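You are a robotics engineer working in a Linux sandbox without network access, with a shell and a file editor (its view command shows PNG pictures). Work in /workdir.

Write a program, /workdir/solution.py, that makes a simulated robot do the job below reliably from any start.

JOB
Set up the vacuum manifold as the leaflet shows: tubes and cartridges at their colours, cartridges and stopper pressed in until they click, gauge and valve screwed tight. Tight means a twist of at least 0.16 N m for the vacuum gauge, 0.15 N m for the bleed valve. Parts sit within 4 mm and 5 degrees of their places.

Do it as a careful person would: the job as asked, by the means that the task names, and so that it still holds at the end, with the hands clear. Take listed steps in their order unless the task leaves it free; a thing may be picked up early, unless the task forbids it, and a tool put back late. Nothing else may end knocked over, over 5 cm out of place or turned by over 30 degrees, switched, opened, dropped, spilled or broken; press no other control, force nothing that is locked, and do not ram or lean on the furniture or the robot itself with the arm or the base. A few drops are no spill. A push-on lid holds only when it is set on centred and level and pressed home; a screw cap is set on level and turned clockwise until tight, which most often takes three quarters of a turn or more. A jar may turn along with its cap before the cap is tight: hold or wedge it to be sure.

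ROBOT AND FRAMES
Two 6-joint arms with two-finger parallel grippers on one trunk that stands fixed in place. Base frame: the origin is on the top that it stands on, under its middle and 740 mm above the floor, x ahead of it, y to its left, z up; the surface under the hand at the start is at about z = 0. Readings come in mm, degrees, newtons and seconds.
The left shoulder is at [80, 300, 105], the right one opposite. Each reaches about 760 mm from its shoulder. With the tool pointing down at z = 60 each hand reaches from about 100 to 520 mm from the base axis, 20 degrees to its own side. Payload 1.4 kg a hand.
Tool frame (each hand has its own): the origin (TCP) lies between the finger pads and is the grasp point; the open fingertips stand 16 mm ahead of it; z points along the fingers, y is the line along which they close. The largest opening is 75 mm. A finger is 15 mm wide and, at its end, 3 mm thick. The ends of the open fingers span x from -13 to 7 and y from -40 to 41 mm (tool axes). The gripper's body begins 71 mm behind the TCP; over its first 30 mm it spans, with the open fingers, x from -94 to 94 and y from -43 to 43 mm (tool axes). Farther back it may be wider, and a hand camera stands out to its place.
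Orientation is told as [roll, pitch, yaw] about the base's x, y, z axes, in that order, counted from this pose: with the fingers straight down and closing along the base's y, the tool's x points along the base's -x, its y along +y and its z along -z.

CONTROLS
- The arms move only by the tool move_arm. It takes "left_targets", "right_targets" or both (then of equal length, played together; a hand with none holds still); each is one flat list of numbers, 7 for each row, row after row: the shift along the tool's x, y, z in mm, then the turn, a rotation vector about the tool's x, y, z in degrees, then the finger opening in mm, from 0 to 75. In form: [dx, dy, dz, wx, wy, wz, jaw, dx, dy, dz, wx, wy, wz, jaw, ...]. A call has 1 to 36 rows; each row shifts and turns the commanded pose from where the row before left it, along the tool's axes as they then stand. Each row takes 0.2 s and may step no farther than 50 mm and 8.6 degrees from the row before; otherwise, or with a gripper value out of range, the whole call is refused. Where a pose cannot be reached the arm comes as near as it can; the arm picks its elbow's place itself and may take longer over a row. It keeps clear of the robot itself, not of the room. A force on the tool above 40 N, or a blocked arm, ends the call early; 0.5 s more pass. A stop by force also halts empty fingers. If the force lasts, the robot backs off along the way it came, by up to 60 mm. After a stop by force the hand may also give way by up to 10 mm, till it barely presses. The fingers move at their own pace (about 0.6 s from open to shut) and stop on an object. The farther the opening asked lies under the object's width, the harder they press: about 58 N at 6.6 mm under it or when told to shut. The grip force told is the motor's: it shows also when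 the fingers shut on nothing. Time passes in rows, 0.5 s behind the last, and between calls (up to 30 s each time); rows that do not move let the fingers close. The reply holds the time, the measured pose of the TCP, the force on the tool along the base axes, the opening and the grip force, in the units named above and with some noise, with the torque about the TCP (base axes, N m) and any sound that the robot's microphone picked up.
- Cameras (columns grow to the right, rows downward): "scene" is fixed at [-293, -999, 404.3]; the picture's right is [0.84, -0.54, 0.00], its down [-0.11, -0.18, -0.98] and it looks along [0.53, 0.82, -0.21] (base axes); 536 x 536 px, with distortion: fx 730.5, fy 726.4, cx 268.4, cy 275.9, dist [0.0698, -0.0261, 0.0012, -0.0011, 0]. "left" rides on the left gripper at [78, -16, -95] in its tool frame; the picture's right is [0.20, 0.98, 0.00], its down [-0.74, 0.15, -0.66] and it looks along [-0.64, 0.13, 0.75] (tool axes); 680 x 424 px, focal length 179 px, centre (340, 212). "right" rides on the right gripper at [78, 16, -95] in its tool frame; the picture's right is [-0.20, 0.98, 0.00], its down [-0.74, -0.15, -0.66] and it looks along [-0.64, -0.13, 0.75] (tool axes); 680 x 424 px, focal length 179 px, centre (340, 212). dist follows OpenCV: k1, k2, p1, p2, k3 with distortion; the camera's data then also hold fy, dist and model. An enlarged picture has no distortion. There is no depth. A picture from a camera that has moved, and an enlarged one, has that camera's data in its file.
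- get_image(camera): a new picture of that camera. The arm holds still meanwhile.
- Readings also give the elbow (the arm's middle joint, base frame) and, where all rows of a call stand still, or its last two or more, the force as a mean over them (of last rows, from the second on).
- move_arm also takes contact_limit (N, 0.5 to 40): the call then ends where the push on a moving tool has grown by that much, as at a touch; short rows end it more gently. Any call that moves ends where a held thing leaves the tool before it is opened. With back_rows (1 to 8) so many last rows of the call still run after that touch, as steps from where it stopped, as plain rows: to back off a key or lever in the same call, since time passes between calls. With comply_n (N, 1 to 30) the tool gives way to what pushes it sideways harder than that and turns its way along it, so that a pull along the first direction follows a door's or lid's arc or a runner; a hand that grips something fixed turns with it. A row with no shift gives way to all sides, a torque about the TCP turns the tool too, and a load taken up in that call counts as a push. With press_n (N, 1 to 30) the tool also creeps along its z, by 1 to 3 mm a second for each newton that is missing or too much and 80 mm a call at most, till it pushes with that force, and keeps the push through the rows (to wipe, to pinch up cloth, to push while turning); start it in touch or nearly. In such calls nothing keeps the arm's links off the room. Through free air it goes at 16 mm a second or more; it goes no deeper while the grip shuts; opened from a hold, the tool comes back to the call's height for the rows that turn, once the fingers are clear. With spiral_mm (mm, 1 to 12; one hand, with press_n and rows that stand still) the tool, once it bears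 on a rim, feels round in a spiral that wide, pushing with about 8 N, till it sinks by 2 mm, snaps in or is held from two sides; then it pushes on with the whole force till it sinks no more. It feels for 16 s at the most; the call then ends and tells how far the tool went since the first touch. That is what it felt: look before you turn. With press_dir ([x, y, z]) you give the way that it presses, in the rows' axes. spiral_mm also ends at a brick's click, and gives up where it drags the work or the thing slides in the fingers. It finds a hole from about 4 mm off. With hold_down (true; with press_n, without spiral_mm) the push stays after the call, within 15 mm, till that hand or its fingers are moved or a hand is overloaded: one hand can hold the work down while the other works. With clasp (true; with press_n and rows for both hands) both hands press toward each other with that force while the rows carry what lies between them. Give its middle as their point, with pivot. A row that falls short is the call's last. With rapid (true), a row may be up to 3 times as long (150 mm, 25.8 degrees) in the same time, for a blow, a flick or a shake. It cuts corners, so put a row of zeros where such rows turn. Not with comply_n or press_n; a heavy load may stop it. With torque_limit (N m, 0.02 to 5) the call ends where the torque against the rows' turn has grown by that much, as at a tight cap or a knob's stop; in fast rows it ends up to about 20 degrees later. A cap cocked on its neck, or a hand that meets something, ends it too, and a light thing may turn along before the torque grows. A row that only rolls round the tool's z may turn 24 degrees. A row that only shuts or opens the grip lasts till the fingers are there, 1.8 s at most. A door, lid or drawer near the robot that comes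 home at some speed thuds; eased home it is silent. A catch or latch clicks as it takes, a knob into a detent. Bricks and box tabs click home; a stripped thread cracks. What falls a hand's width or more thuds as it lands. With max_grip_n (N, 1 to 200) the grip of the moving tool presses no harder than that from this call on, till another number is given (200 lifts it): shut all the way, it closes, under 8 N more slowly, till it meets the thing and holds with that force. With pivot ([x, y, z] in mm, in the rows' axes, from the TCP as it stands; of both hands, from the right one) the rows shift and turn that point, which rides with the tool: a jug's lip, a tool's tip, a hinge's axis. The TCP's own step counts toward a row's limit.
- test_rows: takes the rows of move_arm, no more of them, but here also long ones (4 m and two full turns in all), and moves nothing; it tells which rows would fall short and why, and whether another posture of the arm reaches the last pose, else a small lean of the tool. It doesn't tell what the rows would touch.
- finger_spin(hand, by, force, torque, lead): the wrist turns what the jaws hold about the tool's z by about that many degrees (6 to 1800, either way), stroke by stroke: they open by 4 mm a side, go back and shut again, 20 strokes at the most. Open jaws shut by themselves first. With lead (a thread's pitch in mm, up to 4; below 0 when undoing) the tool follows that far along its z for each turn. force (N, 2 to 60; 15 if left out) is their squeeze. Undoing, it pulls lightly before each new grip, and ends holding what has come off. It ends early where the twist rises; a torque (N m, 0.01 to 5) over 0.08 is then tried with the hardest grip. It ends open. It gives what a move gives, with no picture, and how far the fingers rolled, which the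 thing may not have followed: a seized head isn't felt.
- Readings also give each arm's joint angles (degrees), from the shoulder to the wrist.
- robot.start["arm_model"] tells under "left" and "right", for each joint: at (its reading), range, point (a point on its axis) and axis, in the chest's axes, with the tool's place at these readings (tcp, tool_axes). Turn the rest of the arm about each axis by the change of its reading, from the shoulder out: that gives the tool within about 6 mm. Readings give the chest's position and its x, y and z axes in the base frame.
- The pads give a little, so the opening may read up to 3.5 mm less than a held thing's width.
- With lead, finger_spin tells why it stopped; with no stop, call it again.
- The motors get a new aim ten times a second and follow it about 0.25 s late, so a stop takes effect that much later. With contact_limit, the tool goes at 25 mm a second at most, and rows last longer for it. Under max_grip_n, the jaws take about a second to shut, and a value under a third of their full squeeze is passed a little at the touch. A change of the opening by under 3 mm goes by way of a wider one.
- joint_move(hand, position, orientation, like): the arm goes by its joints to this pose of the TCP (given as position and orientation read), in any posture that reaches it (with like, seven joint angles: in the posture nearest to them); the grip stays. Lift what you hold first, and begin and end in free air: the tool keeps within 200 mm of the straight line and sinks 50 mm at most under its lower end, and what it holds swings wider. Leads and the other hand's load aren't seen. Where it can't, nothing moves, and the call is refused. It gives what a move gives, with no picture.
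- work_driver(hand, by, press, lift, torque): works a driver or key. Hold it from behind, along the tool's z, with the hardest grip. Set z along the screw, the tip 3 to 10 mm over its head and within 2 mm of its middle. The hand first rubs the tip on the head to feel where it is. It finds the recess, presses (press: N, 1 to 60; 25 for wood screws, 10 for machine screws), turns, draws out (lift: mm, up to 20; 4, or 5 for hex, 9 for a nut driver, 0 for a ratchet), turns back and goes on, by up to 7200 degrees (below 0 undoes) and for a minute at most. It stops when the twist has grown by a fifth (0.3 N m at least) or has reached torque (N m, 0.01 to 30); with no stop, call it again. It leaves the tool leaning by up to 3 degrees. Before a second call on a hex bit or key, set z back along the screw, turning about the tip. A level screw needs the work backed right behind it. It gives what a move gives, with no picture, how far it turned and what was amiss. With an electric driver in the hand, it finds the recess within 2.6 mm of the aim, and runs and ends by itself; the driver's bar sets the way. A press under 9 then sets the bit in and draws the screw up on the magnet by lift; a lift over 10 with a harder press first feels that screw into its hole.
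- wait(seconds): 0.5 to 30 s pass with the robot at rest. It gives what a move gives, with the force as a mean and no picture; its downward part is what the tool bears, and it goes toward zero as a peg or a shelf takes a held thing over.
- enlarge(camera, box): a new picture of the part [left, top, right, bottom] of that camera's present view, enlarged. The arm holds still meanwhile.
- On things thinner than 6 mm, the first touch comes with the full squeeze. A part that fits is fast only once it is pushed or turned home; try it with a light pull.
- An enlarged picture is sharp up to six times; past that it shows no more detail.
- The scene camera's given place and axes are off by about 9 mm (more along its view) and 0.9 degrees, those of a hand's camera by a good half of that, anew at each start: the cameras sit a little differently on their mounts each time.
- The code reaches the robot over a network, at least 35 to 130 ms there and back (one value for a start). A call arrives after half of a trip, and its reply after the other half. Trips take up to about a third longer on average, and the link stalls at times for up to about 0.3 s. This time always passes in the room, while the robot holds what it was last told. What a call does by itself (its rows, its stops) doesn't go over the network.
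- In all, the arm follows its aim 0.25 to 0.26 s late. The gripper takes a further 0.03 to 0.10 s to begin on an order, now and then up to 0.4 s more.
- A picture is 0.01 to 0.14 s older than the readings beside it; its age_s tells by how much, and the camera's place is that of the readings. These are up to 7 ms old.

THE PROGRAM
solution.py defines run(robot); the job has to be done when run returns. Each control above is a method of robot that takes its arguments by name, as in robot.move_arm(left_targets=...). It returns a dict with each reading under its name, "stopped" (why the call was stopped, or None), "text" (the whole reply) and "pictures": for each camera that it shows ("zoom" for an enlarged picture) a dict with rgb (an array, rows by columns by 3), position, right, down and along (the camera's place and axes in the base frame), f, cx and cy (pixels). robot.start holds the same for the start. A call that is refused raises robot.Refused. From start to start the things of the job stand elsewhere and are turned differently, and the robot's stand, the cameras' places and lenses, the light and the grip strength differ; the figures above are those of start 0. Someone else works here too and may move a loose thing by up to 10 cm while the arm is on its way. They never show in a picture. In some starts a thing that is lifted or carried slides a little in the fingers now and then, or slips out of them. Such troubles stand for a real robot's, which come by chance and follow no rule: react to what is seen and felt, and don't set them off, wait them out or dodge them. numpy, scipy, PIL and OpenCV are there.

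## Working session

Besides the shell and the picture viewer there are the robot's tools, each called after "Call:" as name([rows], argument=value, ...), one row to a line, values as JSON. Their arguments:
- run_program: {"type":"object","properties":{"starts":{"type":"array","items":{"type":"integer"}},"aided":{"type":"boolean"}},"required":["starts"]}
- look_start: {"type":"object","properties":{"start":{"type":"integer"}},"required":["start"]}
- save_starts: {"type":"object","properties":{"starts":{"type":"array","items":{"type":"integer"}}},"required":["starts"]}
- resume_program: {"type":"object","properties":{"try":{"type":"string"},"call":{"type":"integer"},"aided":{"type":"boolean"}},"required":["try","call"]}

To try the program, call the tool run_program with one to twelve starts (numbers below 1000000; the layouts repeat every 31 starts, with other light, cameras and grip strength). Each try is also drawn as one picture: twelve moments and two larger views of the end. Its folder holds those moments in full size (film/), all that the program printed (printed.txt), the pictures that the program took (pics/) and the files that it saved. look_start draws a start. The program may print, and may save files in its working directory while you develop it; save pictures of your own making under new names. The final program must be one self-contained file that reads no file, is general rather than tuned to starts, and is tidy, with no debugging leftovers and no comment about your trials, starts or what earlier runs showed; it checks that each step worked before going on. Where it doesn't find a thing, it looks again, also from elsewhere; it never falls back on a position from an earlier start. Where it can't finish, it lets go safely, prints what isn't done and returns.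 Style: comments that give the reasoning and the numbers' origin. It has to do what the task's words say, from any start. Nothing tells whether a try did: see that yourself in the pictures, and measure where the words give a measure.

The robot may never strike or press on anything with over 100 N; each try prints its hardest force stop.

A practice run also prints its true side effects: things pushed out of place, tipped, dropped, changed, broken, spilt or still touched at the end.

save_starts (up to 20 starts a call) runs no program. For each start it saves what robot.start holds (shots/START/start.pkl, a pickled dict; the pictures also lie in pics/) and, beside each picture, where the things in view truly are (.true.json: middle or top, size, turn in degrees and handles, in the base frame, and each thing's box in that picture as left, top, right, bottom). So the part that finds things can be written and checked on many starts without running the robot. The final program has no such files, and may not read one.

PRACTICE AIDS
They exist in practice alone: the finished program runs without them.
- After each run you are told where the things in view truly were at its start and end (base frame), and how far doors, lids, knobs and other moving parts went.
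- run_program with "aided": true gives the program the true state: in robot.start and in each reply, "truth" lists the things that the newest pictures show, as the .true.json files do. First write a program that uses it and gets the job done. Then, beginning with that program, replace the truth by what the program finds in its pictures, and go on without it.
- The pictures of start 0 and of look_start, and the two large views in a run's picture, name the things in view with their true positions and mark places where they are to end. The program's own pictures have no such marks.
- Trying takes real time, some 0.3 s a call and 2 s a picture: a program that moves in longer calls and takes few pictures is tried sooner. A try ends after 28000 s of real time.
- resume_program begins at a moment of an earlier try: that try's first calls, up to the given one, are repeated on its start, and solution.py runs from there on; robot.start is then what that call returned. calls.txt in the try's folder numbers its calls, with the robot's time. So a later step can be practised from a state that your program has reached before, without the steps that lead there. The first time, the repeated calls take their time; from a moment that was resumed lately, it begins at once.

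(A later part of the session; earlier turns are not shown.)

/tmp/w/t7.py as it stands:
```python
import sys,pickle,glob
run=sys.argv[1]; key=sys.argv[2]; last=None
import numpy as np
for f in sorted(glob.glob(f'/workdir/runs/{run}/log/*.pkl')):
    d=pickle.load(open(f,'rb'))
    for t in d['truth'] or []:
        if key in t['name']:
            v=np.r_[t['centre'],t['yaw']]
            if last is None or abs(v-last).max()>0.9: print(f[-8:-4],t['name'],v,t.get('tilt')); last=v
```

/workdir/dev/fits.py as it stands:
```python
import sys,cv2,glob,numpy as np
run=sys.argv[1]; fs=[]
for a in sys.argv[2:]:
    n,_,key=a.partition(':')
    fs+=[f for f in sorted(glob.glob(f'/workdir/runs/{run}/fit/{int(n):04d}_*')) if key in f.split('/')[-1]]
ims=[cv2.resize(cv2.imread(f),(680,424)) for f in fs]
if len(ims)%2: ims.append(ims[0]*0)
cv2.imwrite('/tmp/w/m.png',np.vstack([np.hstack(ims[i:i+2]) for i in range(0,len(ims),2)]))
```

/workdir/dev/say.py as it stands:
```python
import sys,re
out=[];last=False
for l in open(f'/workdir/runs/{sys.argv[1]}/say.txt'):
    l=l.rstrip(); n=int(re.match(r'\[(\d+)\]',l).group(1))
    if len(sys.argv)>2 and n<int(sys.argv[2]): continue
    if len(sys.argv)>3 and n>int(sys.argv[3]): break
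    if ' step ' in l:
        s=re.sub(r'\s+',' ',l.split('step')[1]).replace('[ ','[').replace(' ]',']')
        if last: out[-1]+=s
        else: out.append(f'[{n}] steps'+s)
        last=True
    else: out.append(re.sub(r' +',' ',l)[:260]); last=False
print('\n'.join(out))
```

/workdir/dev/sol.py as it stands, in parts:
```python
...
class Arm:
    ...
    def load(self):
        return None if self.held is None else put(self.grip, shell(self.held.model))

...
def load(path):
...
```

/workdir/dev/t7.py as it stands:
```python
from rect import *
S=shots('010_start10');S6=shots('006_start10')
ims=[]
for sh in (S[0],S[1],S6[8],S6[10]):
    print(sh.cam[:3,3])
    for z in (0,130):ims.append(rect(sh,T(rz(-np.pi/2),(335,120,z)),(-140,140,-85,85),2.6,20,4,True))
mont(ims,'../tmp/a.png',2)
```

```bash
cd /workdir; cat src/h_plan.py; sed -n 49,216p src/e_room.py
```

```text
# ---------------------------------------------------------------------------------------------
# Choosing grips, and places to set a thing down where no single grip serves both ends

STANDOFF = 40.0  # the fingers come and go along their own axis from so far
LIFT = 14.0  # a thing is lifted so far clear of where it rested
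ANY_SPIN = np.arange(0, 360, 10)


class Grip:
    """A way to hold a thing: its pose in the tool frame.

    The fingers close on the point at; slant is the angle between them and the thing's downward
    axis, positive with its tip on the camera's side. The point lies ahead of the TCP by ahead or,
    for a thing that lies on the table, so that the fingertips pass its axis by bite.
    """

    makeshift = False  # the thing may sit anyhow in the fingers: it can only be laid down again

    def __init__(self, at, width, slant, cost, spin=0, ahead=None, bite=None, gap=4.5):
        if bite is not None:
            sine, cosine = abs(math.sin(math.radians(slant))), abs(math.cos(math.radians(slant)))
            ahead = (16 * sine + 6 * cosine - bite) / sine
        self.point, self.lying = vec(1, 0, ahead), bite is not None
        self.pose = slide(self.point) @ turn(Y, slant + 180) @ turn(Z, spin) @ slide(-vec(*at))
        self.width, self.opening, self.slant, self.cost = width, min(75.0, width + 2 * gap), slant, cost
        self.tool, self.way = inv(self.pose), Z  # the tool as the thing has it, and along what the fingers come and go

    def at(self, pose):
        """The same grip with the thing at a measured pose."""
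        grip = copy.copy(self)
        grip.pose = pose
        return grip


class Grab(Grip):
    """A makeshift hold on a thing in a tight spot, only good for taking it to an open place.

    The fingers straddle it at any angle; as they close, they turn it into line with the pads.
    """

    makeshift = True

    def __init__(self, rest, tool, centre, opening, way, endwise):
        super().__init__((0, 0, 0), 0, 0, 0, ahead=12)
        self.opening, self.way, self.tool = opening, way, inv(rest) @ tool
        axis = rest[:3, 2]
        swing = EYE if endwise else turn(Z, wrap(2 * (heading(tool[:3, 1]) + 90 - heading(axis))) / 2, centre)
        self.pose = inv(tool) @ slide(0, 0, -1) @ swing @ rest


def grips_for(kind):
    """Steep grips cost least, since with them the camera looks down on the work."""
    def standing(z, width, slants, ahead=6, cost=0.0, spin=0):
        return [Grip((0, 0, z), width, a, cost + abs(a) / 40, spin, ahead) for a in slants]

    def lying(z, width, height):
        return [Grip((0, 0, z), width, a, 1.0, bite=min(height - 1.8, 10))
                for a in (62, 68, 75, 83, 92, 103, 115, 127, 138, -42, -50, -60, -70, -80, -92, -105, -117)]

    steep = np.arange(-30, 53, 7.5)
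    if kind == "rack":
        return [Grip((0, 14, 90), 17.3, a, abs(a) / 40, spin, ahead=4, gap=8)
                for a in (-15, 0, 10, 20, 30, 40, 50) for spin in range(0, 360, 15)]
    if kind == "lid":  # across its fin or, less firmly, by the fin's ends
        return [Grip((0, 15, 31 + 2 * (a > 53)), 50.6 if spin % 180 else 13, a, abs(a) / 40 + (spin % 180 > 0), spin,
                     ahead=11 if a > 53 else 6, gap=9) for a in (*steep, 56, 58, 60) for spin in (0, 90, 180, 270)]
    if kind == "tube":
        return standing(90, 15.8, steep, 8) + lying(84, 15.8, 8)
    if kind == "cartridge":  # by its flange, or by the barrel with the fingers clear of the flange
        return standing(75, 20.8, steep, 8) + lying(38, 15.5, 8.5)
    if kind == "stopcock":  # by the ends of its cross barrel
        return standing(33, 22, steep, 8) + lying(30, 22, 6.5)
    if kind == "stopper":
        return standing(32, 14.8, steep, 8) + lying(30, 14.8, 7.4)
    if kind == "valve":
        return standing(34, 25.8, steep) + lying(33.5, 25.8, 12.9)
    return standing(42, 42, steep) + lying(42, 42, 21) + standing(42, 42, range(128, 233, 13), 9, -3)


GRIPS = {kind: grips_for(kind) for kind in ("rack", "lid", "tube", "cartridge", "stopcock", "stopper", "valve", "gauge")}
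# To turn a standing stopcock: by the ends of its cross barrel, or across its body.
TWIST_GRIPS = [Grip((0, 0, z), width, a, abs(a) / 40, spin + half, ahead=8) for z, width, spin in ((33, 22, 0), (38, 13, 90))
               for half in (0, 180) for a in (-15, 0, 10, 20, 30, 40, 50)]


class Place:
    """Where a thing rests or could rest: in a seat, so deep. It may as well be spun about its axis by any of spins."""

    def __init__(self, pose, seat=None, depth=0.0, spins=(0,), cost=0.0, final=False):
        self.pose, self.seat, self.depth, self.spins = pose, seat, depth, np.array(spins)
        self.cost, self.final = cost, final

    def poses(self):
        return self.pose @ turn(Z, self.spins)


def resting(thing, pose, seat=None, depth=0.0, cost=0.0):
    """The place with the spins that make no difference to a grip. A stopcock rolls into line between the pads."""
    spins = {"rack": (0,), "lid": (0,), "stopcock": (0, 180)}.get(thing.kind, ANY_SPIN)
    if abs(pose[2, 2]) < 0.9:  # counted from straight above
        pose = pose @ turn(Z, heading(pose[2, :2]))
        spins = np.add.outer((0, 180), (0, -8, 8, -16, 16, -25, 25)).ravel() if abs(pose[2, 2]) < 0.3 else ANY_SPIN
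    return Place(pose, seat, depth, spins, cost)


def stages(tools, depth, ways=Z):
    """The poses that the hand goes through at a place: at it, drawn back, lifted."""
    return np.stack([tools, tools @ slide(-STANDOFF * ways), slide(0, 0, depth + LIFT) @ tools,
                     tools @ slide(-STANDOFF / 2 * ways), slide(0, 0, (depth + LIFT) / 2) @ tools])


def rate(arm, thing, place, grips, careful=True):
    """Cost of each grip at a place, with each spin; infinite where the arm cannot take it."""
    tools = place.poses() @ inv(np.array([g.pose for g in grips]))[:, None]
    ways = np.broadcast_to(np.array([g.way for g in grips])[:, None], tools.shape[:2] + (3,))
    costs = np.full(tools.shape[:2], np.inf)
    allowed = (tools[..., 2, 2] < 0.1) & np.array([[place.seat is None or not g.makeshift] for g in grips])
    if allowed.any():
        spare = margin(inverse(arm.side, stages(tools[allowed], place.depth, ways[allowed])[:3 if careful else 1])).min(0)
        costs[allowed] = np.where(spare > 3, np.maximum(16 - spare, 0) / 8, np.inf) + 4 * tools[allowed][:, 2, 1] ** 2
    for opening in {g.opening for g in grips} if careful else ():
        some = np.isfinite(costs) & (vec(*[g.opening for g in grips]) == opening)[:, None]
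        costs[some] += np.where(arm.lowest(tools[some], opening) > 0.3, 0, np.inf)
        some &= np.isfinite(costs)
        if some.any():
            gaps = arm.clearance(stages(tools[some], place.depth, ways[some]).reshape(-1, 4, 4), opening,
                                 ignore=(thing,), alone=True).reshape(5, -1).min(0)
            costs[some] += np.where(gaps > 1.2, np.maximum(8 - gaps, 0) ** 2 / 12, np.inf)
    # Held at a flat angle over a hole, a thing would have the camera below the hole's rim.
    slants = vec(*[g.slant for g in grips])
    flat = np.interp(slants, (-95, -62, 55, 62, 68, 75), (14, 0, 0, 3, 8, 25))
    extra = vec(*[g.cost / 2 for g in grips]) + flat * (place.seat is not None and place.seat.kind != "tank")
    if place.final and thing.kind in ("cartridge", "gauge", "valve"):  # the wrist gives way to a push from the side
        extra += np.clip(abs(slants) - 38, 0, 30) / 4 + 5 * (vec(*[g.lying for g in grips]) > 0)
    if place.final and thing.kind == "stopper":  # at about -45 the camera sees it end-on, which hides its tilt
        extra += 7 * (abs(slants + 45) < 10)
    if place.final and thing.kind in THREADS:  # long strokes save time
        extra += 24 / np.maximum(np.isfinite(costs).sum(1), 1) - 2
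    return costs + place.cost + extra[:, None]


def rate_grabs(arm, thing, r):
    """Rates ways to get a slim thing between the fingers, each given by a column of eight numbers in -1..1.

    Returns their costs, above 25 where a limit is broken, and a function that makes the grab of a column.
    """
    rest, length, skin = resting(thing, thing.pose).pose, thing.model.length, shell(thing.model, 3)
    tools = turn(Z, 180 * r[0]) @ turn(X, 40 * r[1]) @ turn(Y, 66 * r[2]) @ TOOL_DOWN
    stations = length / 2 + (length / 2 - 3) * r[3]
    centres = put(rest, np.outer(stations, Z))
    tools[:, :3, 3] = centres - tools[:, :3, :3] @ (1, 0, 12)
    across = tools[:, :3, 1]
    down = unit(across * across[:, 2:] - Z)  # in the plane of the pads
    zs, backs, _ = np.array(FINGER[::-1], float).T

    def bites():
        """How far the fingertips reach down past the thing's axis."""
        return ((put(tools, [(7, 0, 16), (-5, 0, 16)]) - centres[:, None]) * down[:, None]).sum(-1).max(1)

    tools = slide(down * (6.5 + 4 * r[4] - bites())[:, None]) @ tools
    for _ in range(2):  # as wide as what lies between the pads, as deep as the table allows
        x, y, z = np.moveaxis(put(inv(tools) @ rest, skin), -1, 0)
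        inside = (z < 18) & (x < 9) & (x > np.interp(z, zs, backs) - 2)
        lo, hi = np.where(inside, y, 99).min(1), np.where(inside, y, -99).max(1)
        openings, aside = np.clip(2 * np.ceil((hi - lo) / 2 + 3 + 2 * r[5]), 4, 76), 3.5 * r[7] * abs(r[7])
        tools = tools @ slide(np.outer((lo + hi) / 2 + aside, Y))
        for opening in np.unique(openings):
            some = openings == opening
            rise = np.maximum(0.6 - arm.lowest(tools[some], opening), 0)
            tools[some] = slide(down[some] * (rise / down[some, 2])[:, None]) @ tools[some]
    # A fingertip that comes down on the thing's flank, by 2 mm at most, pushes it away from a wall.
    play = (openings - hi + lo) / 2 - abs(aside)
    # A thing slides into line if both pads meet its sides; it can also be taken by its two ends.
    skew = np.degrees(np.arcsin(np.minimum(abs(across @ rest[:3, 2]), 0.999)))
    short = (7 + 6 * np.sin(np.radians(skew))) / np.cos(np.radians(skew)) - np.minimum(stations, length - stations)
    sidewise, endwise = (skew / 35) ** 2 + np.maximum(short, 0) / 3, 2 + ((90 - skew) / 10) ** 2
    costs = (np.minimum(sidewise, endwise) + np.maximum(4.5 - bites(), 0) ** 2 / 2 + 4 * across[:, 2] ** 2
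             + np.maximum(4.5 - play, 0) ** 2 / 7)
    # Fingers that point along the thing could not lay it down.
    costs += np.maximum(np.degrees(np.arcsin(abs(tools[:, :3, 2] @ rest[:3, 2]) * 0.999)) - 40, 0) ** 2 / 60
    ways = unit(Z + np.clip(1 + 3 * r[6], 0, 3)[:, None] ** 2 * (down[:, None] @ tools[:, :3, :3])[:, 0])
    poses = stages(tools, 0, ways)
    spare = margin(inverse(arm.side, poses[:3])).min(0)
    costs += np.clip(12 - spare, 0, 12) / 6
    broken = np.maximum([(1.5 - spare) / 2, 2 - bites(), -2 - play, lo - hi, openings - 75], 0).sum(0)
    hopeful = (costs < 20) & (broken < 3)
    for opening in np.unique(openings[hopeful]):
        some = hopeful & (openings == opening)
        gaps = arm.clearance(poses[:, some].reshape(-1, 4, 4), opening, ignore=(thing,), alone=True).reshape(5, -1)
        costs[some] += (np.clip(7 - gaps, 0, 8) ** 2).mean(0) / 8
        broken[some] += np.maximum(vec(-0.5, 3, 2, 0, 0)[:, None] - gaps, 0).max(0)
    costs += 25 * (broken > 0) + 2 * broken + 100 * ~hopeful
    return costs, lambda k: Grab(rest, tools[k], centres[k], openings[k], ways[k], endwise[k] < sidewise[k])


def grabs(arm, thing):
    """The best grabs, from random ones that are varied less and less: [(cost, grab)]."""
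    r = arm.random.uniform(-1, 1, (8, 3000))
    for spread in (0.25, 0.15, 0.08, 0.04, 0):
        costs, make = rate_grabs(arm, thing, r)
        best = np.argsort(costs)[:20]
        if not spread or costs.min() > 125:
            return [(costs[k], make(k)) for k in best[::4] if costs[k] < 25]
        r = np.repeat(r[:, best], 20, 1)
        r += arm.random.normal(size=r.shape) * spread * vec(0.3, 1, 0.6, 1, 2, 2, 2, 2)[:, None] * (np.arange(400) % 20 > 0)
        r[1:] = np.clip(r[1:], -1, 1)


def arcs(arm, thing, pose, grips):
    """For each grip on a standing thing: its cost, and the least and the greatest angle to which it can turn it."""
    costs = rate(arm, thing, Place(pose, thing.seat, -LIFT, np.arange(-180, 181, 5)), grips)
    back, forth = (5 * np.cumprod(np.isfinite(half), 1).sum(1) - 5 for half in (costs[:, 36::-1], costs[:, 36:]))
    return list(zip(costs[:, 36], -back, forth))


def stopovers(thing, room, holes, random):
    """Free holes, and places on the bare table with room around them."""
    places = [resting(thing, pose, seat, depth) for seat, pose, depth in holes if room.vacant(pose, thing)]
    rests = [EYE] if thing.kind in LANDMARKS else [slide(-thing.model.length / 2, 0, 0) @ thing.model.rests[0]]
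    spots = np.c_[random.uniform((150, -450), (520, 850), (2500, 2)), np.zeros(2500)]
    spots[:800] = (thing.pose[:3, 3] + random.normal(size=(800, 3)) * 40) * (1, 1, 0)
    spots = spots[norm(np.maximum(abs(spots) - (60, 100, 0), 0), axis=1) > 110]  # close to the trunk the arms are cramped
    poses = slide(spots) @ turn(Z, random.uniform(0, 360, len(spots))) @ rests[0]
    points = shell(thing.model)
    points = points[put(rests[0], points)[:, 2] < 25][::2]
    world = (put(poses, points) * (1, 1, 0) + 9 * Z).reshape(-1, 3)
    gaps = room.distance(world, np.zeros(len(world)), (thing,), TRUNK + FEET, table=False).reshape(len(poses), -1).min(1)
    roomy = np.flatnonzero(gaps > (9 if thing.kind in LANDMARKS else 22))
    # A round part may roll once it is laid down, so a hole is better for it.
    return places + [resting(thing, poses[k], cost=1.5 + max(0, 20 - gaps[k]) / 10 + 3 * (thing.kind == "tube"))
                     for k in random.permutation(roomy)[:200]]


def plan(arms, thing, goals, find_stopovers, tries=0):
    """The cheapest chain of carries to one of the goals, with so many tries to find a grab as a first one.

    Returns (cost, arm, grip, tool pose, next place).
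    """
    places = [resting(thing, thing.pose, thing.seat, thing.depth)] + goals
    makeshifts = [sorted((g for _ in range(tries) for g in grabs(arm, thing)), key=lambda g: g[0])[:8] for arm in arms]
    options = [(arm, grip) for arm, found in zip(arms, makeshifts) for grip in GRIPS[thing.kind] + [g for _, g in found]]

    def rated(place, careful):
        return np.concatenate([rate(arm, thing, place, [g for a, g in options if a is arm], careful) for arm in arms])

    tables = [rated(place, True) for place in places]
    for k, (arm, grip) in enumerate(options):
        if grip.makeshift:
            tables[0][k] = 3 + next(cost for found in makeshifts for cost, grab in found if grab is grip)
        # What went wrong is better not done the same way again.
        tables[0][k] += 2.5 * sum(arm.side == side and grip.width == tried.width and abs(grip.slant - tried.slant) < 12
                                  for side, tried in thing.tried)
    costs, checked = np.array([t.min(1) for t in tables]), set(range(len(places)))
    ends = slice(1, len(places))
    if (costs[0] + costs[ends]).min() > 6.5 and np.isfinite(costs[0]).any():
        places += find_stopovers()
        costs = np.array([*costs, *(rated(place, False).min(1) for place in places[len(costs):])])
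    while True:
        # Backward from the goals: what the rest costs with each grip in hand, then from each place.
        rest, nexts = np.full(len(places), np.inf), []
        rest[ends] = 0
        for _ in range(3):
            onward = (costs + rest[:, None]).min(0)
            grip = (costs + onward).argmin(1)
            nexts.insert(0, (grip, (costs + rest[:, None]).argmin(0)[grip]))
            total = (costs + onward).min(1)
            rest = total + 3.0  # each further carry is a further chance to fail
            rest[ends] = 0
        if not np.isfinite(total[0]):
            return np.inf, None, None, None, None
        chain = [0]
        for _, place in nexts:
            if not 0 < chain[-1] < ends.stop:
                chain.append(place[chain[-1]])
        if set(chain) <= checked:
            break
        for k in set(chain) - checked:
            costs[k] = rated(places[k], True).min(1)
            checked.add(k)
    first = nexts[0][0][0]
    arm, grip = options[first]
    tool = places[0].poses()[tables[0][first].argmin()] @ grip.tool
    say("plan", thing.name, round(total[0], 1), "hops", len(chain) - 1, arm.name, "slant", grip.slant, "w", grip.width, grip.opening, "first", round(costs[0][first], 1))  #dbg
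    DEV["cost"] = total[0], costs[0][first], len(chain) - 1  #dbg
    return total[0], arm, grip, tool, places[chain[1]]

def hand_balls(side, opening):
    """The hand as points with radii, in the tool frame; the fingers are sampled finely."""
    zs, backs, thicks = np.array(FINGER[::-1], float).T
    balls = list(HAND_BALLS)
    for z, s in itertools.product((16, 10, 3, -5, -14, -22, -30, -38, -52), (1, -1)):
        back, thick = np.interp(z, zs, backs), np.interp(z, zs, thicks)
        for x in np.linspace(7, back, min(6, 2 + int((7 - back) / 9))):
            balls += [((x, s * (opening / 2 + y), z), 0) for y in ((0, thick) if x in (7, back) else (thick,))]
    lens = vec(81, -16.5 * side, -106)
    balls += [(lens, 19)] + [(lens + t * (vec(-10, 0, -120) - lens), 10) for t in (0.3, 0.55, 0.8)]
    return np.array([b[0] for b in balls], float), np.array([b[1] for b in balls], float)


def arm_bulk(side, q, opening, berth=0):
    """An arm as an obstacle, with so much more around its upper arm and elbow."""
    frames, half = links(side, q), 38 + berth
    boxes = [(1, (-half, -half, 70), (half, half, 262 + half)), (1, (-38, -38, -30), (38, 38, 70)),
             (2, (-40, -38, -40), (270, 38, 95)),
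             (3, (-35, -36, -36), (112, 36, 80)), (6, *PALM), (6, (-77, -33, -200), (-11, 33, -100)),
             (6, (-10, -16.5 * side - 16, -126), (98, -16.5 * side + 16, -90))]
    for s, ((z1, _, _), (z0, back, thick)) in itertools.product((1, -1), zip(FINGER, FINGER[1:])):
        y0, y1 = sorted((s * opening / 2, s * (opening / 2 + thick)))
        boxes.append((6, (back, y0, z0), (7, y1, z1)))
    return [(frames[k] @ slide((vec(*lo) + hi) / 2), (vec(*hi) - lo) / 2, 0.0) for k, lo, hi in boxes]


# The arms' columns and the camera mast between them.
TRUNK = [(slide(66, y, z), vec(*half), radius) for y in (300, -300)
         for z, half, radius in ((75, (48, 48, 75), 48.0), (100, (58, 56, 60), 25.0))]
TRUNK.append((slide(-10, 0, 300), vec(62, 62, 300), 62.0))
# The plates that the columns stand on; the robot refuses to come within 60 mm above them.
FEET = [(slide(59, y, 30), vec(40, 103, 32), 0.0) for y in (300, -300)]


def bulk_distance(points, radii, bulk, far=FAR):
    """Distance from each ball to the nearest of the rounded boxes; true up to half of far."""
    out = np.full(len(points), float(far))
    columns = np.ascontiguousarray(points.T)
    lo, hi, pad = columns.min(1), columns.max(1), far / 2 + radii.max()
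    for place, half, radius in bulk:
        middle, extent = place[:3, 3], abs(place[:3, :3]) @ half + pad
        if (middle + extent < lo).any() or (middle - extent > hi).any():
            continue
        near = np.flatnonzero(abs(columns[1] - middle[1]) < extent[1])
        near = near[(abs(columns[0, near] - middle[0]) < extent[0]) & (abs(columns[2, near] - middle[2]) < extent[2])]
        x, y, z = (abs((points[near] - middle) @ place[:3, :3]) - half + (radius, radius, 0)).T
        flat = np.hypot(np.maximum(x, 0), np.maximum(y, 0)) + np.minimum(np.maximum(x, y), 0) - radius
        gap = np.hypot(np.maximum(flat, 0), np.maximum(z, 0)) + np.minimum(np.maximum(flat, z), 0)
        out[near] = np.minimum(out[near], gap - radii[near])
    return out


def silhouette(shot, pieces, grow):
    """Mask of where convex pieces (corners in the base frame) appear in a picture."""
    mask = np.zeros(shot.rgb.shape[:2], "u1")
    for piece in pieces:
        local = put(inv(shot.cam), piece)
        front, behind = local[local[:, 2] > 15], local[local[:, 2] <= 15]
        if len(front):
            t = (front[:, None, 2:] - 15) / (front[:, None, 2:] - behind[:, 2:])
            cut = (front[:, None] + t * (behind - front[:, None])).reshape(-1, 3)
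            cv2.fillConvexPoly(mask, cv2.convexHull(np.rint(shot.pixels(np.vstack([front, cut]))).astype("i")), 1)
    return cv2.dilate(mask, np.ones((2 * grow + 1,) * 2, "u1")) > 0


class Room:
    """The known things, the walls, and a map of whatever else stands on the table."""

    def __init__(self):
        self.things = []
        self.floor = np.zeros(GRID.shape[:2], bool)  # where the bare table has been seen
        self.walls = self.clutter = None
        self.heights, self.board = np.zeros(GRID.shape[:2]), np.zeros(GRID.shape[:2], bool)

    def of_kind(self, kind, colour=None):
        return [t for t in self.things if t.kind == kind and colour in (None, t.colour)]

    def one(self, kind):
        return next(iter(self.of_kind(kind)), None)

    def vacant(self, pose, but=None):
        """Whether no small thing has its tip in the hole at that pose."""
        return all(t is but or not hasattr(t.model, "length") or norm(t.pose[:3, 3] - pose[:3, 3]) > 12 for t in self.things)

    def chart(self, shots):
        """Carves the map: a place is free if the table is seen through it from anywhere.

        It is taken if it shows something unknown in every picture that has it in view.
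        """
        cells = GRID.reshape(-1, 2)
        votes = np.zeros((3, len(LEVELS), len(cells)), "u1")
        known = [put(t.pose, p) for t in self.things if t.kind != "tank" for p in t.model.pieces]
        for shot in shots:
            shot.known = shot.known | silhouette(shot, known, int(2 + shot.f / 90))  # they may be gone by now
            state = np.where(shot.robot | shot.known, 0,
                             np.where(shot.mask("bare"), 1, 3 - shot.mask("table"))).astype("u1")
            back = inv(shot.cam).astype("f")
            flat = cells.astype("f") @ back[:3, :2].T + back[:3, 3]
            for k, z in enumerate(LEVELS):
                local = flat + z * back[:3, 2]
                uv = shot.pixels(local)
                seen = np.flatnonzero(shot.inside(uv) & (local[:, 2] > 20) & (local[:, 2] < 750)
                                      & (norm(local, axis=1) < 3.5 * (shot.cam[2, 3] - z)))
                votes[:, k, seen] += shot.sample(state, uv[seen]) == vec(1, 2, 3)[:, None]
            shot.cache.clear()
        free, uneven, foreign = votes.reshape((3, -1) + GRID.shape[:2])
        taken = uneven + foreign
        self.floor = ndimage.binary_opening((free[0] > 0) & (free[0] >= taken[0]), iterations=2)
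        # The walls lie beyond the table; behind its front edge, where the robot stands, is open air.
        home = [(-450, -440), (-450, 440), (430, -440), (430, 440)]
        self.walls = hull(np.vstack([cv2.convexHull(GRID[self.floor].astype("f"))[:, 0], home]))
        solid = (free == 0) & (taken > 0)
        solid[0] = (taken[0] > free[0]) & (GRID[..., 0] > 130)
        # Of a shiny cup only the mouth differs from the table: what is under such a place counts as taken.
        patches = ndimage.label(ndimage.binary_opening(((free + uneven == 0) & (foreign > 1))[6], np.ones((3, 3))))[0]
        mouths = (np.bincount(patches.ravel()) < 90)[patches]
        solid[:7] |= ndimage.binary_dilation(mouths, iterations=2) & ndimage.binary_dilation(solid[0], iterations=4)
        solid[4:] |= (free[4:] == 0) & solid[3]
        # What is seen from one side only seems to reach up to the camera; near the arms that would pen them in.
        solid[8:] &= (taken[8:] > 3) | (GRID[..., 0] > 480)
        self.heights = np.r_[0, LEVELS[1:], 400][np.cumprod(solid, 0).sum(0)]
        self.heights = ndimage.grey_opening(self.heights, 2)
        if self.one("tank") is not None:
            self.lean_board(self.one("tank").pose[:2, 3])
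        self.fill_clutter()

    def lean_board(self, tank):
        """Seen from the front, the leaflet's board behind the tank carves like a wall. It leans back by 30 degrees."""
        x, y = GRID[:, :1, 0], GRID[0, :, 1]
        foot = np.where((self.heights > 130) & (x > tank[0] + 60), x, 999).min(0)
        middle = abs(y - tank[1]).argmin()
        runs = ndimage.label((foot < foot[middle] + 50) & (abs(y - tank[1]) < 300))[0]
        slope = 15 + np.maximum(x - ndimage.minimum_filter1d(foot, 15) + CELL, 0) / math.tan(math.radians(26))
        self.board = (runs == runs[middle]) & (x >= foot) & (self.heights > 100)
        self.heights = np.where(self.board, np.minimum(self.heights, slope), self.heights)

    def fill_clutter(self):
        """Distance to the clutter from each voxel. What is low and next to a known thing is only its shadow."""
        points = np.c_[GRID.reshape(-1, 2), np.full(GRID[..., 0].size, 6.0)]
        for thing in self.things:
            gap = bulk_distance(points, np.zeros(len(points)), thing.bulk(), 80).reshape(self.heights.shape)
            reach, low = (20, 25) if hasattr(thing.model, "length") else (32, 170)
            self.heights[(gap < 9) | ((gap < reach) & (self.heights < low))] = 0
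        empty = np.arange(CELL / 2, 400, CELL) > self.heights[..., None]
        self.clutter = np.minimum(np.stack([ndimage.distance_transform_edt(e) * CELL if not e.all() else e * 99.0
                                            for e in np.moveaxis(empty, 2, 0)], 2), 99).astype("f")
        for k in range(1, self.clutter.shape[2]):
            self.clutter[..., k] = np.minimum(self.clutter[..., k], self.clutter[..., k - 1] + 0.8 * CELL)

    def open_at(self, point):
        """Whether a point is over the table and not inside tall clutter."""
        cell = np.clip(np.rint((point[:2] - GRID[0, 0]) / CELL).astype(int), 0, vec(*GRID.shape[:2]).astype(int) - 1)
        return ((self.walls[:, :2] @ point[:2] + self.walls[:, 2]).max() < 0 and self.heights[tuple(cell)] < 100
                and not self.board[tuple(cell)])

    def distance(self, points, radii, ignore=(), extra=(), table=True):
        """Clearance of each ball. The fingers may come close to the flat table, so it counts as 7 mm farther."""
        bulk = [b for t in self.things if t not in ignore for b in t.bulk()] + list(extra)
        out = np.minimum(bulk_distance(points, radii, bulk), points[:, 2] - radii + 7 if table else FAR)
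        if self.walls is not None:
            index = np.rint((points - (*GRID[0, 0], CELL / 2)) / CELL).astype(int)
            gap = self.clutter[tuple(np.clip(index, 0, np.array(self.clutter.shape) - 1).T)] - CELL / 2
            out = np.minimum(out, gap - radii)
            outer = np.flatnonzero((abs(points[:, 1]) > 350) | (points[:, 0] > 350))
            gap = -(points[outer, :2] @ self.walls[:, :2].T + self.walls[:, 2]).max(1)
            out[outer] = np.minimum(out[outer], gap - radii[outer])
        return out
```

```bash
cd /workdir; grep -n "stopper\|seed black" runs/041_start45/say.txt | head -20 | cut -c1-170; python3 /tmp/w/t7.py 041_start45 stopper 2>&1 | head -8 | cut -c1-200; grep -h "^\[83[56]\]\|^\[84[45]\]" runs/041_start45/say.txt | cut -c1-700; sed -n 1,15p src/e_room.py; grep -n "ARM_BALLS =" -B3 -A6 src/*.py | cut -c1-220
```

```text
55:[122] seed black [306. 211.  10.] 6
56:[123]   fit 91 ('stopper', None) g0.60 n142 p0.77 [308.7 181.9   7.8]
57:[123]   fit 91 ('stopper', None) g0.52 n143 p0.47 [290.  225.9   7.2]
67:[131] seed black [306. 243.  10.] 3
68:[133]   fit 96 ('stopper', None) g0.42 n24 p0.00 [329.4 209.4   7.5]
69:[133]   fit 96 ('stopper', None) g0.41 n66 p0.00 [285.3 220.2   7.5]
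70:[133] seed black [ 486. -187.   10.] 2
71:[136]   fit 97 ('stopper', None) g0.46 n140 p0.73 [ 467.4 -241.7    7.3]
72:[136]   fit 97 ('stopper', None) g0.31 n138 p0.43 [ 481.6 -226.2    7.2]
73:[136] seed black [484. -91.  10.] 2
74:[137] seed black [480. -18.  10.] 2
75:[139] seed black [ 483. -112.   10.] 2
76:[140]   fit 100 ('stopper', None) g0.59 n157 p0.57 [ 439.9 -152.6    7.3]
82:[145] seed black [490.   6.  10.] 2
84:[150] seed black [  94. -202.   10.] 1
85:[152] seed black [675. 203.  10.] 1
86:[154]   fit 106 ('stopper', None) g0.37 n143 p0.49 [681.2 245.    7.5]
87:[154] seed black [ 685. -224.   10.] 1
88:[156]   fit 107 ('stopper', None) g0.42 n142 p0.59 [ 690.9 -267.     7.5]
89:[156] seed black [  45. -213.   10.] 1
[835]       step [2.2 2.9 1.4]
[836]    [1391s l ] F [-0.8 -6.5 14. ] T [0.04, -0.01, 0.03] e [3.6 6.7 8.1] [ 2.2 -1.3 -0. ] w 15.8 the left forearm leant on something, up to 47 N | hardest press of base, trunk or arm so far: 47 N | stops so far: 1 | stopped in row 2 (left hand): the arm was blocked (forearm on something outside); the commanded pose is now the measured one
[836] TROUBLE the left arm was stopped: stopped in row 2 (left hand): the arm was blocked (forearm on something outside); the commanded pose is now the measured one
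[844]       step [1.9 4.  0.3]
[845]    [1414s l ] F [-3.4  0.7  7.7] T [-0.01, -0.04, 0.02] e [ 5.1 10.   3.7] [ 3.5 -2.1  0.5] w 17.6 the left forearm leant on something, up to 46 N | hardest press of base, trunk or arm so far: 47 N | stops so far: 2 | stopped in row 1 (left hand): the arm was blocked (forearm on something outside); the commanded pose is now the measured one
[845] TROUBLE the left arm was stopped: stopped in row 1 (left hand): the arm was blocked (forearm on something outside); the commanded pose is now the measured one
# ---------------------------------------------------------------------------------------------
# What is in the way, and paths around it

FAR = 40.0  # clearances beyond this are not told apart
CELL = 6.0  # of the map of the table
GRID = np.stack(np.meshgrid(np.arange(-120, 850, CELL), np.arange(-900, 1250, CELL), indexing="ij"), -1)
LEVELS = vec(0, 10, 20, 32, 45, 60, 80, 100, 130, 165, 200, 240, 280, 330)

# The arm as balls (link, centre, radius); link 6 is the tool.
ARM_BALLS = ([(1, (0, 0, z), 36) for z in (110, 160, 210)] + [(2, (0, 0, 0), 44), (2, (40, 0, 50), 40)]
             + [(2, (x, 0, 60), 31) for x in (90, 130, 170, 210)] + [(3, (0, 0, 0), 38), (3, (70, 0, 40), 40)])
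HAND_BALLS = ([((x, y, z), 15) for x in (-82, -56, -30, -5) for y in (-29, 0, 29) for z in (-69, -88)]
              + [((-44, 0, z), 33) for z in (-115, -142, -170)])


src/e_room.py-7-LEVELS = vec(0, 10, 20, 32, 45, 60, 80, 100, 130, 165, 200, 240, 280, 330)
src/e_room.py-8-
src/e_room.py-9-# The arm as balls (link, centre, radius); link 6 is the tool.
src/e_room.py:10:ARM_BALLS = ([(1, (0, 0, z), 36) for z in (110, 160, 210)] + [(2, (0, 0, 0), 44), (2, (40, 0, 50), 40)]
src/e_room.py-11-             + [(2, (x, 0, 60), 31) for x in (90, 130, 170, 210)] + [(3, (0, 0, 0), 38), (3, (70, 0, 40), 40)])
src/e_room.py-12-HAND_BALLS = ([((x, y, z), 15) for x in (-82, -56, -30, -5) for y in (-29, 0, 29) for z in (-69, -88)]
src/e_room.py-13-              + [((-44, 0, z), 33) for z in (-115, -142, -170)])
src/e_room.py-14-
src/e_room.py-15-
src/e_room.py-16-class Thing:
```

```bash
cd /workdir; python3 dev/say.py 041_start17 515 572 | grep -v CHECKP | cut -c1-180 | head -70; python3 /tmp/w/t7.py 041_start17 valve 2>&1 | head -14 | cut -c1-200
```

```text
[518] fit 234 lid g0.87 n241 p0.00 [295.8 455. 115.2]
[518] residual 3.9
[519] fit 235 gauge g0.93 n261 p1.00 [321.7 530.1 123.1]
[519] moved by [ 0.1 -0.1 -0. ] tilt 0.5
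[519] left gauge [ 0.1 0.1 -0. ]
[519] plan valve 14.6 hops 3 right slant 0 w 0 40.0 first 4.0
[522] fit 236 valve g0.86 n74 p1.00 [301. 149.6 12.6]
[522] moved by [-10.3 -2.3 -0.6] tilt 1.3
[522] TROUBLE the valve has moved
[523] plan valve 15.3 hops 3 left slant 0 w 0 16.0 first 3.8
[526] fit 237 valve g0.87 n121 p1.00 [309.5 151. 13.6]
[526] moved by [8.5 1.4 1. ] tilt 0.8
[527] steps [-0.1 -0.2 -0.2] [-0. -0.4 1.4] [0.6 -0.2 0.8] [-1.4 -0.1 1.] [-4.7 -0. 2.] [-4.6 -0.2 1.6] [-4.4 -0.1 0.8]
[533] TROUBLE something holds the left hand back
[534] plan valve 17.0 hops 3 right slant 0 w 0 38.0 first 6.3
[537] fit 238 valve g0.98 n51 p1.00 [295.3 148.3 12.9]
[537] moved by [-14.2 -2.7 -0.7] tilt 0.8
[537] TROUBLE the valve has moved
[538] plan valve 20.8 hops 3 left slant 0 w 0 16.0 first 7.6
[541] fit 239 valve g0.93 n106 p1.00 [311.2 150.8 13.5]
[541] moved by [15.9 2.4 0.6] tilt 3.2
[541] TROUBLE the valve has moved
[541] plan valve 21.2 hops 3 left slant 0 w 0 38.0 first 8.9
[543] fit 240 valve g0.86 n84 p1.00 [312.7 151.8 13.4]
[543] moved by [ 1.5 1. -0.1] tilt 0.5
[544] steps [-0.1 -0.5 1.] [0.6 -0.2 0.9] [0.5 -0.1 -0.6] [-0.9 0.9 -0.2] [0.2 -0.2 0.5]
[549] closed 20.2 of 0 grip 25.3
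[550] [878s l ] F [-0.4 0.8 1.7] T [-0.01, 0.04, -0.01] e [ 0.8 -1.8 -3. ] [-0.4 -0.4 -0. ] w 0.0 stopped in row 2 (left hand): the held thing left the tool; the commanded pose is 
[551] felt 0.0 of 5 grip 42.8
[551] TROUBLE the valve slipped out of the fingers
[554] fit 241 ('valve', None) g0.77 n207 p1.00 [310.2 152.7 12.5]
[556] fit 242 ('valve', None) g0.88 n146 p0.74 [310. 152.8 12.8]
[556] plan valve 13.8 hops 3 right slant 0 w 0 38.0 first 3.2
[559] fit 243 valve g0.83 n65 p1.00 [299.5 149.9 12.2]
[559] moved by [-10.7 -2.8 -0.3] tilt 1.3
[559] TROUBLE the valve has moved
[560] plan valve 15.2 hops 3 left slant 0 w 0 32.0 first 3.1
[563] fit 244 valve g0.98 n59 p0.73 [309.5 150.9 12.2]
[563] moved by [10. 1.1 0.1] tilt 2.8
[563] TROUBLE the valve has moved
[564] plan valve 19.8 hops 3 left slant 0 w 0 36.0 first 5.8
[566] fit 245 valve g0.97 n90 p1.00 [308.1 152. 12.4]
[566] moved by [-1.4 1.1 0.1] tilt 2.4
[567] steps [-0.6 -0.8 0.7] [1. -1.1 0.6] [0.1 0.7 0.1] [-0.1 0.3 0.9] [0.3 0. -1.3]
[572] closed 24.8 of 0 grip 27.4
```

```bash
cd /workdir; grep -n "stopper\|seed black" runs/041_start45/say.txt | sed -n 21,60p | cut -c1-150; cat /tmp/w/t7.py; ls runs/041_start45 | head -20; python3 dev/fits.py 041_start45 91 96
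```

```text
97:[164] seed black [ 479. -288.   10.] 1
98:[166]   fit 112 ('stopper', None) g0.56 n142 p0.87 [ 469.8 -308.     7.3]
99:[166]   fit 112 ('stopper', None) g0.59 n145 p0.30 [ 464.9 -302.8    7.7]
100:[166] seed black [ 293. -822.   10.] 1
101:[168] seed black [ 288. -788.   10.] 1
102:[169]   fit 114 ('stopper', None) g0.38 n145 p0.00 [ 285.2 -756.1    7.3]
103:[169] seed black [ 287. -707.   10.] 1
104:[170]   fit 115 ('stopper', None) g0.29 n142 p0.03 [ 282.6 -726.5    7.3]
105:[170]   fit 115 ('stopper', None) g0.25 n150 p0.03 [ 258.9 -693.     7.2]
106:[170] seed black [ 286. -627.   10.] 1
107:[172] seed black [ 505. -258.   10.] 1
108:[174] seed black [ 503. -162.   10.] 1
109:[175] seed black [502. -67.  10.] 1
114:[182] seed black [   3. 1027.   10.] 1
115:[184] seed black [681. -99.  10.] 1
116:[186]   fit 123 ('stopper', None) g0.30 n143 p0.37 [695.2 -84.4   7.3]
117:[186] seed black [ 680. -146.   10.] 1
118:[188]   fit 124 ('stopper', None) g0.32 n142 p0.50 [ 696.6 -177.8    7.4]
119:[188] seed black [476. -72.  10.] 1
120:[189] seed black [ 478. -166.   10.] 1
121:[191]   fit 126 ('stopper', None) g0.60 n142 p0.83 [ 502.4 -134.8    7.4]
122:[191] seed black [ 467. -260.   10.] 1
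123:[193]   fit 127 ('stopper', None) g0.65 n139 p0.97 [ 459.5 -249.5    7.4]
889:[828] TROUBLE no grip takes the stopper
import sys,pickle,glob
run=sys.argv[1]; key=sys.argv[2]; last=None
import numpy as np
for f in sorted(glob.glob(f'/workdir/runs/{run}/log/*.pkl')):
    d=pickle.load(open(f,'rb'))
    for t in d['truth'] or []:
        if key in t['name']:
            v=np.r_[t['centre'],t['yaw']]
            if last is None or abs(v-last).max()>0.9: print(f[-8:-4],t['name'],v,t.get('tilt')); last=v
c1016.pkl
c1042.pkl
c204.pkl
c269.pkl
c300.pkl
c331.pkl
c362.pkl
c484.pkl
c512.pkl
c582.pkl
c609.pkl
c624.pkl
c648.pkl
c677.pkl
c691.pkl
c711.pkl
c739.pkl
c753.pkl
c768.pkl
c786.pkl
```

View /tmp/w/m.png

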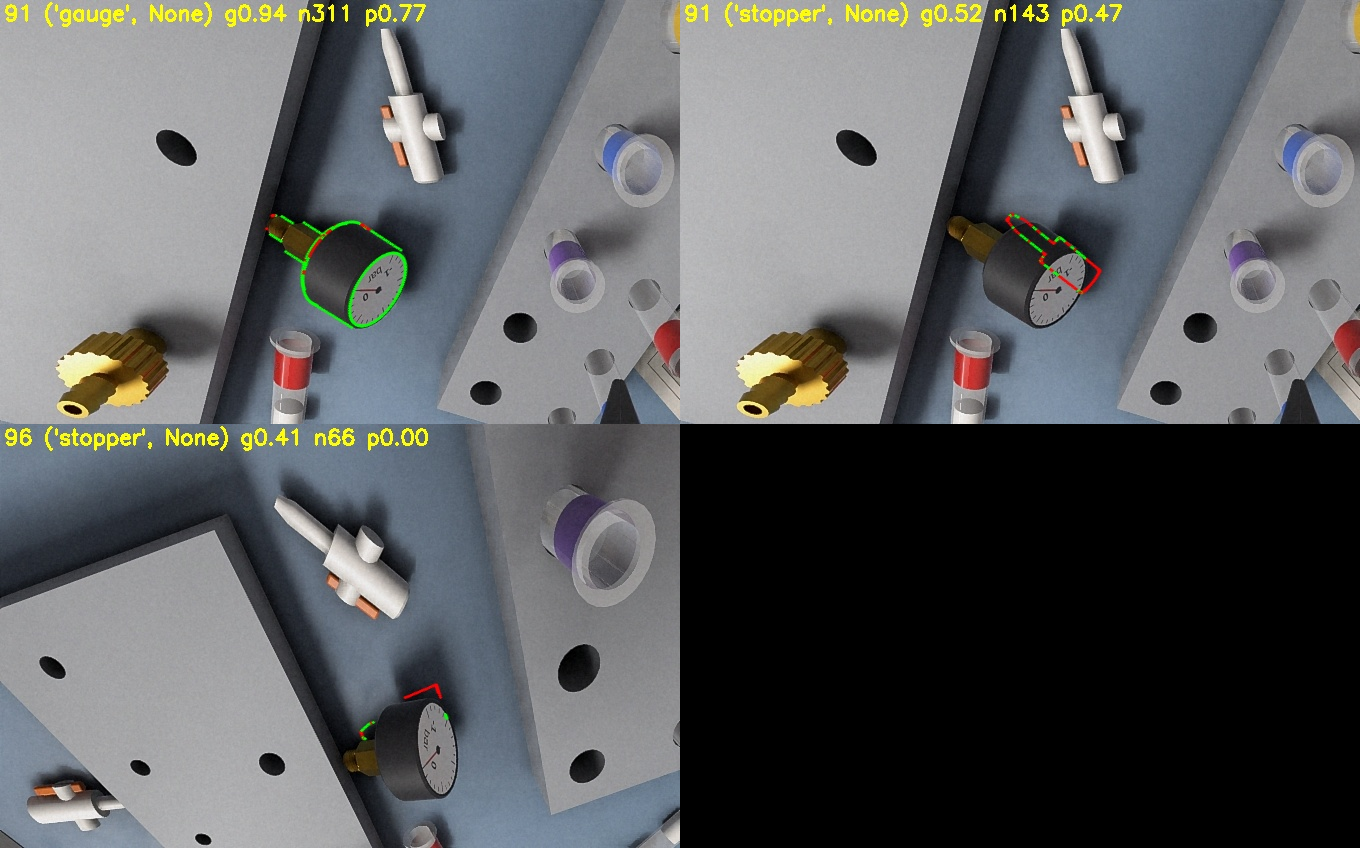

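```bash
cd /workdir; python3 /tmp/w/t7.py 028_start14 stopper 2>&1 | head -3 | cut -c1-200; grep -n "stopper\|seed black" runs/028_start14/say.txt | head -12 | cut -c1-150; ls shots | tr '\n' ' '; python3 - <<'E'
import pickle,glob
names={}
for f in sorted(glob.glob('/workdir/runs/041_start45/log/*.pkl'))[:130]:
    d=pickle.load(open(f,'rb'))
    for t in d['truth'] or []: names.setdefault((t['name'],tuple(t['centre'])),f[-8:-4])
for k,v in names.items(): print(k,v)
E
python3 dev/fits.py 041_start45 127 126
```

```text
0053 port stopper [59. 63.  8. 85.] 90
51:[120] seed black [306. 214.  10.] 6
52:[121]   fit 91 ('stopper', None) g0.65 n144 p0.66 [307.9 246.    7.8]
53:[121]   fit 91 ('stopper', None) g0.48 n99 p0.00 [260.9 194.8   7.9]
65:[131] seed black [481. -10.  10.] 4
68:[136] seed black [483. -90.  10.] 3
69:[137] seed black [307. 240.  10.] 3
70:[139]   fit 100 ('stopper', None) g0.00 n0 p0.00 [281.5 204.2   7.4]
71:[139]   fit 100 ('stopper', None) g0.00 n0 p0.00 [288.6 209.1   7.2]
73:[142] seed black [ 482. -179.   10.] 2
76:[149] seed black [674. 146.  10.] 2
77:[152]   fit 105 ('stopper', None) g0.37 n138 p0.17 [679.4 117.6   7.3]
80:[155] seed black [ 474. -298.   10.] 2
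0 1 10 11 12 13 14 15 16 17 18 19 2 3 4 5 6 7 8 9 ('collection rack', (91.0, 666.0, 53.0)) 0001
('manifold lid', (329.0, 722.0, 22.0)) 0001
('red collection tube', (429.0, 278.0, 54.0)) 0001
('stopcock', (140.0, 531.0, 6.0)) 0001
('yellow collection tube', (437.0, 191.0, 54.0)) 0001
('green collection tube', (422.0, 366.0, 54.0)) 0001
('stopcock', (150.0, 223.0, 6.0)) 0001
('blue collection tube', (433.0, 235.0, 54.0)) 0001
('stopcock', (309.0, 279.0, 6.0)) 0001
('purple collection tube', (426.0, 322.0, 54.0)) 0001
('stopcock', (153.0, 330.0, 6.0)) 0001
('red cartridge', (305.0, 118.0, 9.0)) 0001
('yellow cartridge', (374.0, 362.0, 42.0)) 0001
('green cartridge', (444.0, 92.0, 9.0)) 0001
('blue cartridge', (378.0, 318.0, 42.0)) 0001
('purple cartridge', (381.0, 274.0, 42.0)) 0001
('stopcock', (135.0, 403.0, 6.0)) 0003
('collection rack', (131.0, 635.0, 53.0)) 0110
```

View /tmp/w/m.png

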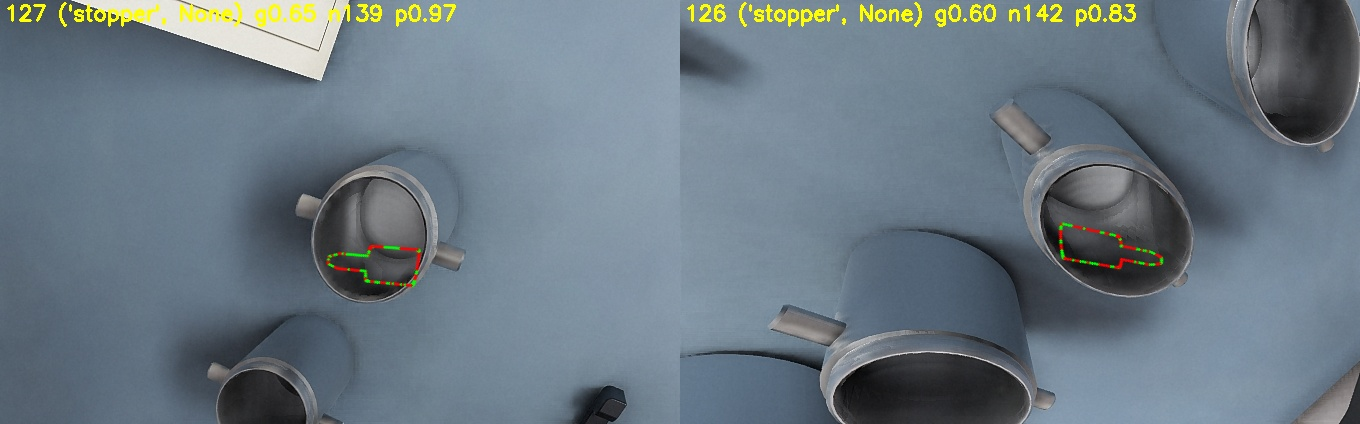

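```bash
cd /workdir; grep -n "stopper\|seed black\|CHECKPOINT found" runs/028_start14/say.txt | sed -n 12,70p | grep -v "g0\.[0-5]" | cut -c1-130 | tail -12; grep missing runs/028_start14/printed.txt; for r in runs/02[6-8]_* runs/031_* runs/041_*; do echo -n "${r:5} "; grep "fit [0-9]* ('stopper'" $r/say.txt | awk '{for(i=1;i<=NF;i++) if($i ~ /^g[01]\./ && substr($i,2)+0>0.6) printf "%s/%s ", $i, $(i+2)}'; echo; done; python3 - <<'E'
import json,glob,numpy as np
for s in range(20):
    seen={}
    for f in glob.glob(f'/workdir/shots/{s}/**/*.true.json',recursive=True):
        d=json.load(open(f))
        for t in (d if isinstance(d,list) else d.get('things',[])):
            c=t.get('centre') or t.get('middle') or t.get('top')
            if c and c[0]<135: seen[t['name'],tuple(c)]=1
    print(s,list(seen))
E
```

```text
85:[159] seed black [61. 65. 10.] 1
86:[161]   fit 109 ('stopper', None) g0.82 n146 p0.93 [36.4 67.3  7. ]
89:[163] CHECKPOINT found
739:[712] plan stopper 5.0 hops 1 right slant 75 w 14.8 23.8 first 1.2
740:[715]   fit 226 stopper g0.94 n143 p0.93 [31.3 66.1  6.2]
748:[723]   fit 227 held stopper g0.88 n89 p0.00 [29.7 67.5 20.7]
750:[725]   fit 228 held stopper g0.99 n97 p0.00 [249.2 383.7 149.6]
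755:[729]   fit 230 held stopper g1.00 n92 p0.00 [248.6 376.5 138.3]
771:[742]   fit 232 stopper g0.78 n79 p1.00 [245.9 376.  112.5]
773:[742]    left stopper [-3.2 -2.1  4.8]
1282:[1095]   fit 340 stopper g0.72 n101 p1.00 [250.9 379.8 115. ]
1284:[1095] REVIEW stopper [ 85.4 -20.5  -0. ] 1.4 
026_start10 g0.81/p0.83 
026_start11 g0.74/p1.00 
026_start12 g0.70/p0.97 
026_start13 g0.70/p0.56 g0.68/p0.50 g0.73/p0.47 g0.64/p0.37 g0.81/p0.93 
026_start4 g0.92/p0.97 
026_start5 g0.88/p1.00 
026_start6 g0.75/p0.93 
026_start7 g0.70/p1.00 
026_start8 g0.82/p0.93 
027_start10 g0.76/p0.83 g0.66/p1.00 
027_start11 g0.80/p0.93 
027_start14 g0.65/p0.67 
027_start15 g0.63/p0.47 g0.72/p0.10 g0.74/p0.60 
027_start16 g0.71/p1.00 
027_start18 g0.77/p0.93 
027_start4 g0.81/p0.88 
027_start6 g0.91/p0.90 
027_start7 g0.74/p1.00 g1.00/p0.00 g0.93/p0.00 g0.69/p0.43 g0.77/p0.17 g0.96/p0.33 g0.74/p0.00 g0.70/p0.85 
028_start10 g0.76/p0.80 
028_start11 g0.94/p0.90 
028_start14 g0.65/p0.66 g0.82/p0.93 
028_start15 g0.63/p1.00 g0.62/p0.63 g0.64/p0.70 g0.80/p0.33 g0.63/p0.50 g0.69/p0.27 g0.77/p0.53 
028_start16 g0.86/p1.00 
028_start18 g0.61/p0.97 
028_start4 g0.79/p0.87 
028_start6 g0.63/p0.90 
028_start7 g0.67/p0.00 g0.62/p0.00 g1.00/p0.00 g0.97/p0.00 g0.70/p0.83 
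031_start0 g0.78/p1.00 
031_start1 g0.88/p0.90 
031_start11 g0.86/p0.93 g0.80/p0.90 
031_start12 g0.68/p0.93 g0.64/p1.00 
031_start2 g0.83/p0.93 
031_start3 g0.91/p0.90 
031_start5 g0.94/p0.97 
031_start8 g0.68/p0.87 
031_start9 g0.90/p0.92 
041_start12 g0.65/p0.73 g0.87/p0.93 
041_start17 g0.76/p0.91 
041_start19 g0.87/p0.90 
041_start3 g0.88/p0.87 
041_start35 g0.74/p0.97 
041_start37 g0.81/p0.94 
041_start38 g0.86/p0.97 
041_start41 g0.74/p0.67 g0.73/p0.20 g0.81/p0.90 
041_start44 g0.81/p0.80 
041_start45 g0.65/p0.97 
0 []
1 []
2 []
3 [('stopcock', (113.0, 77.0, 6.0))]
4 [('stopcock', (125.0, -167.0, 6.0))]
5 [('stopcock', (99.0, -473.0, 6.0)), ('stopcock', (114.0, -404.0, 6.0))]
6 []
7 [('stopcock', (107.0, -422.0, 6.0)), ('stopcock', (99.0, -509.0, 6.0))]
8 []
9 [('stopcock', (111.0, -189.0, 6.0))]
10 []
11 []
12 [('stopcock', (95.0, -112.0, 6.0))]
13 []
14 [('collection rack', (91.0, 666.0, 53.0))]
15 [('collection rack', (103.0, 644.0, 53.0)), ('stopcock', (1.0, 465.0, 6.0))]
16 [('collection rack', (89.0, 679.0, 53.0))]
17 [('collection rack', (97.0, 689.0, 53.0))]
18 []
19 []
```

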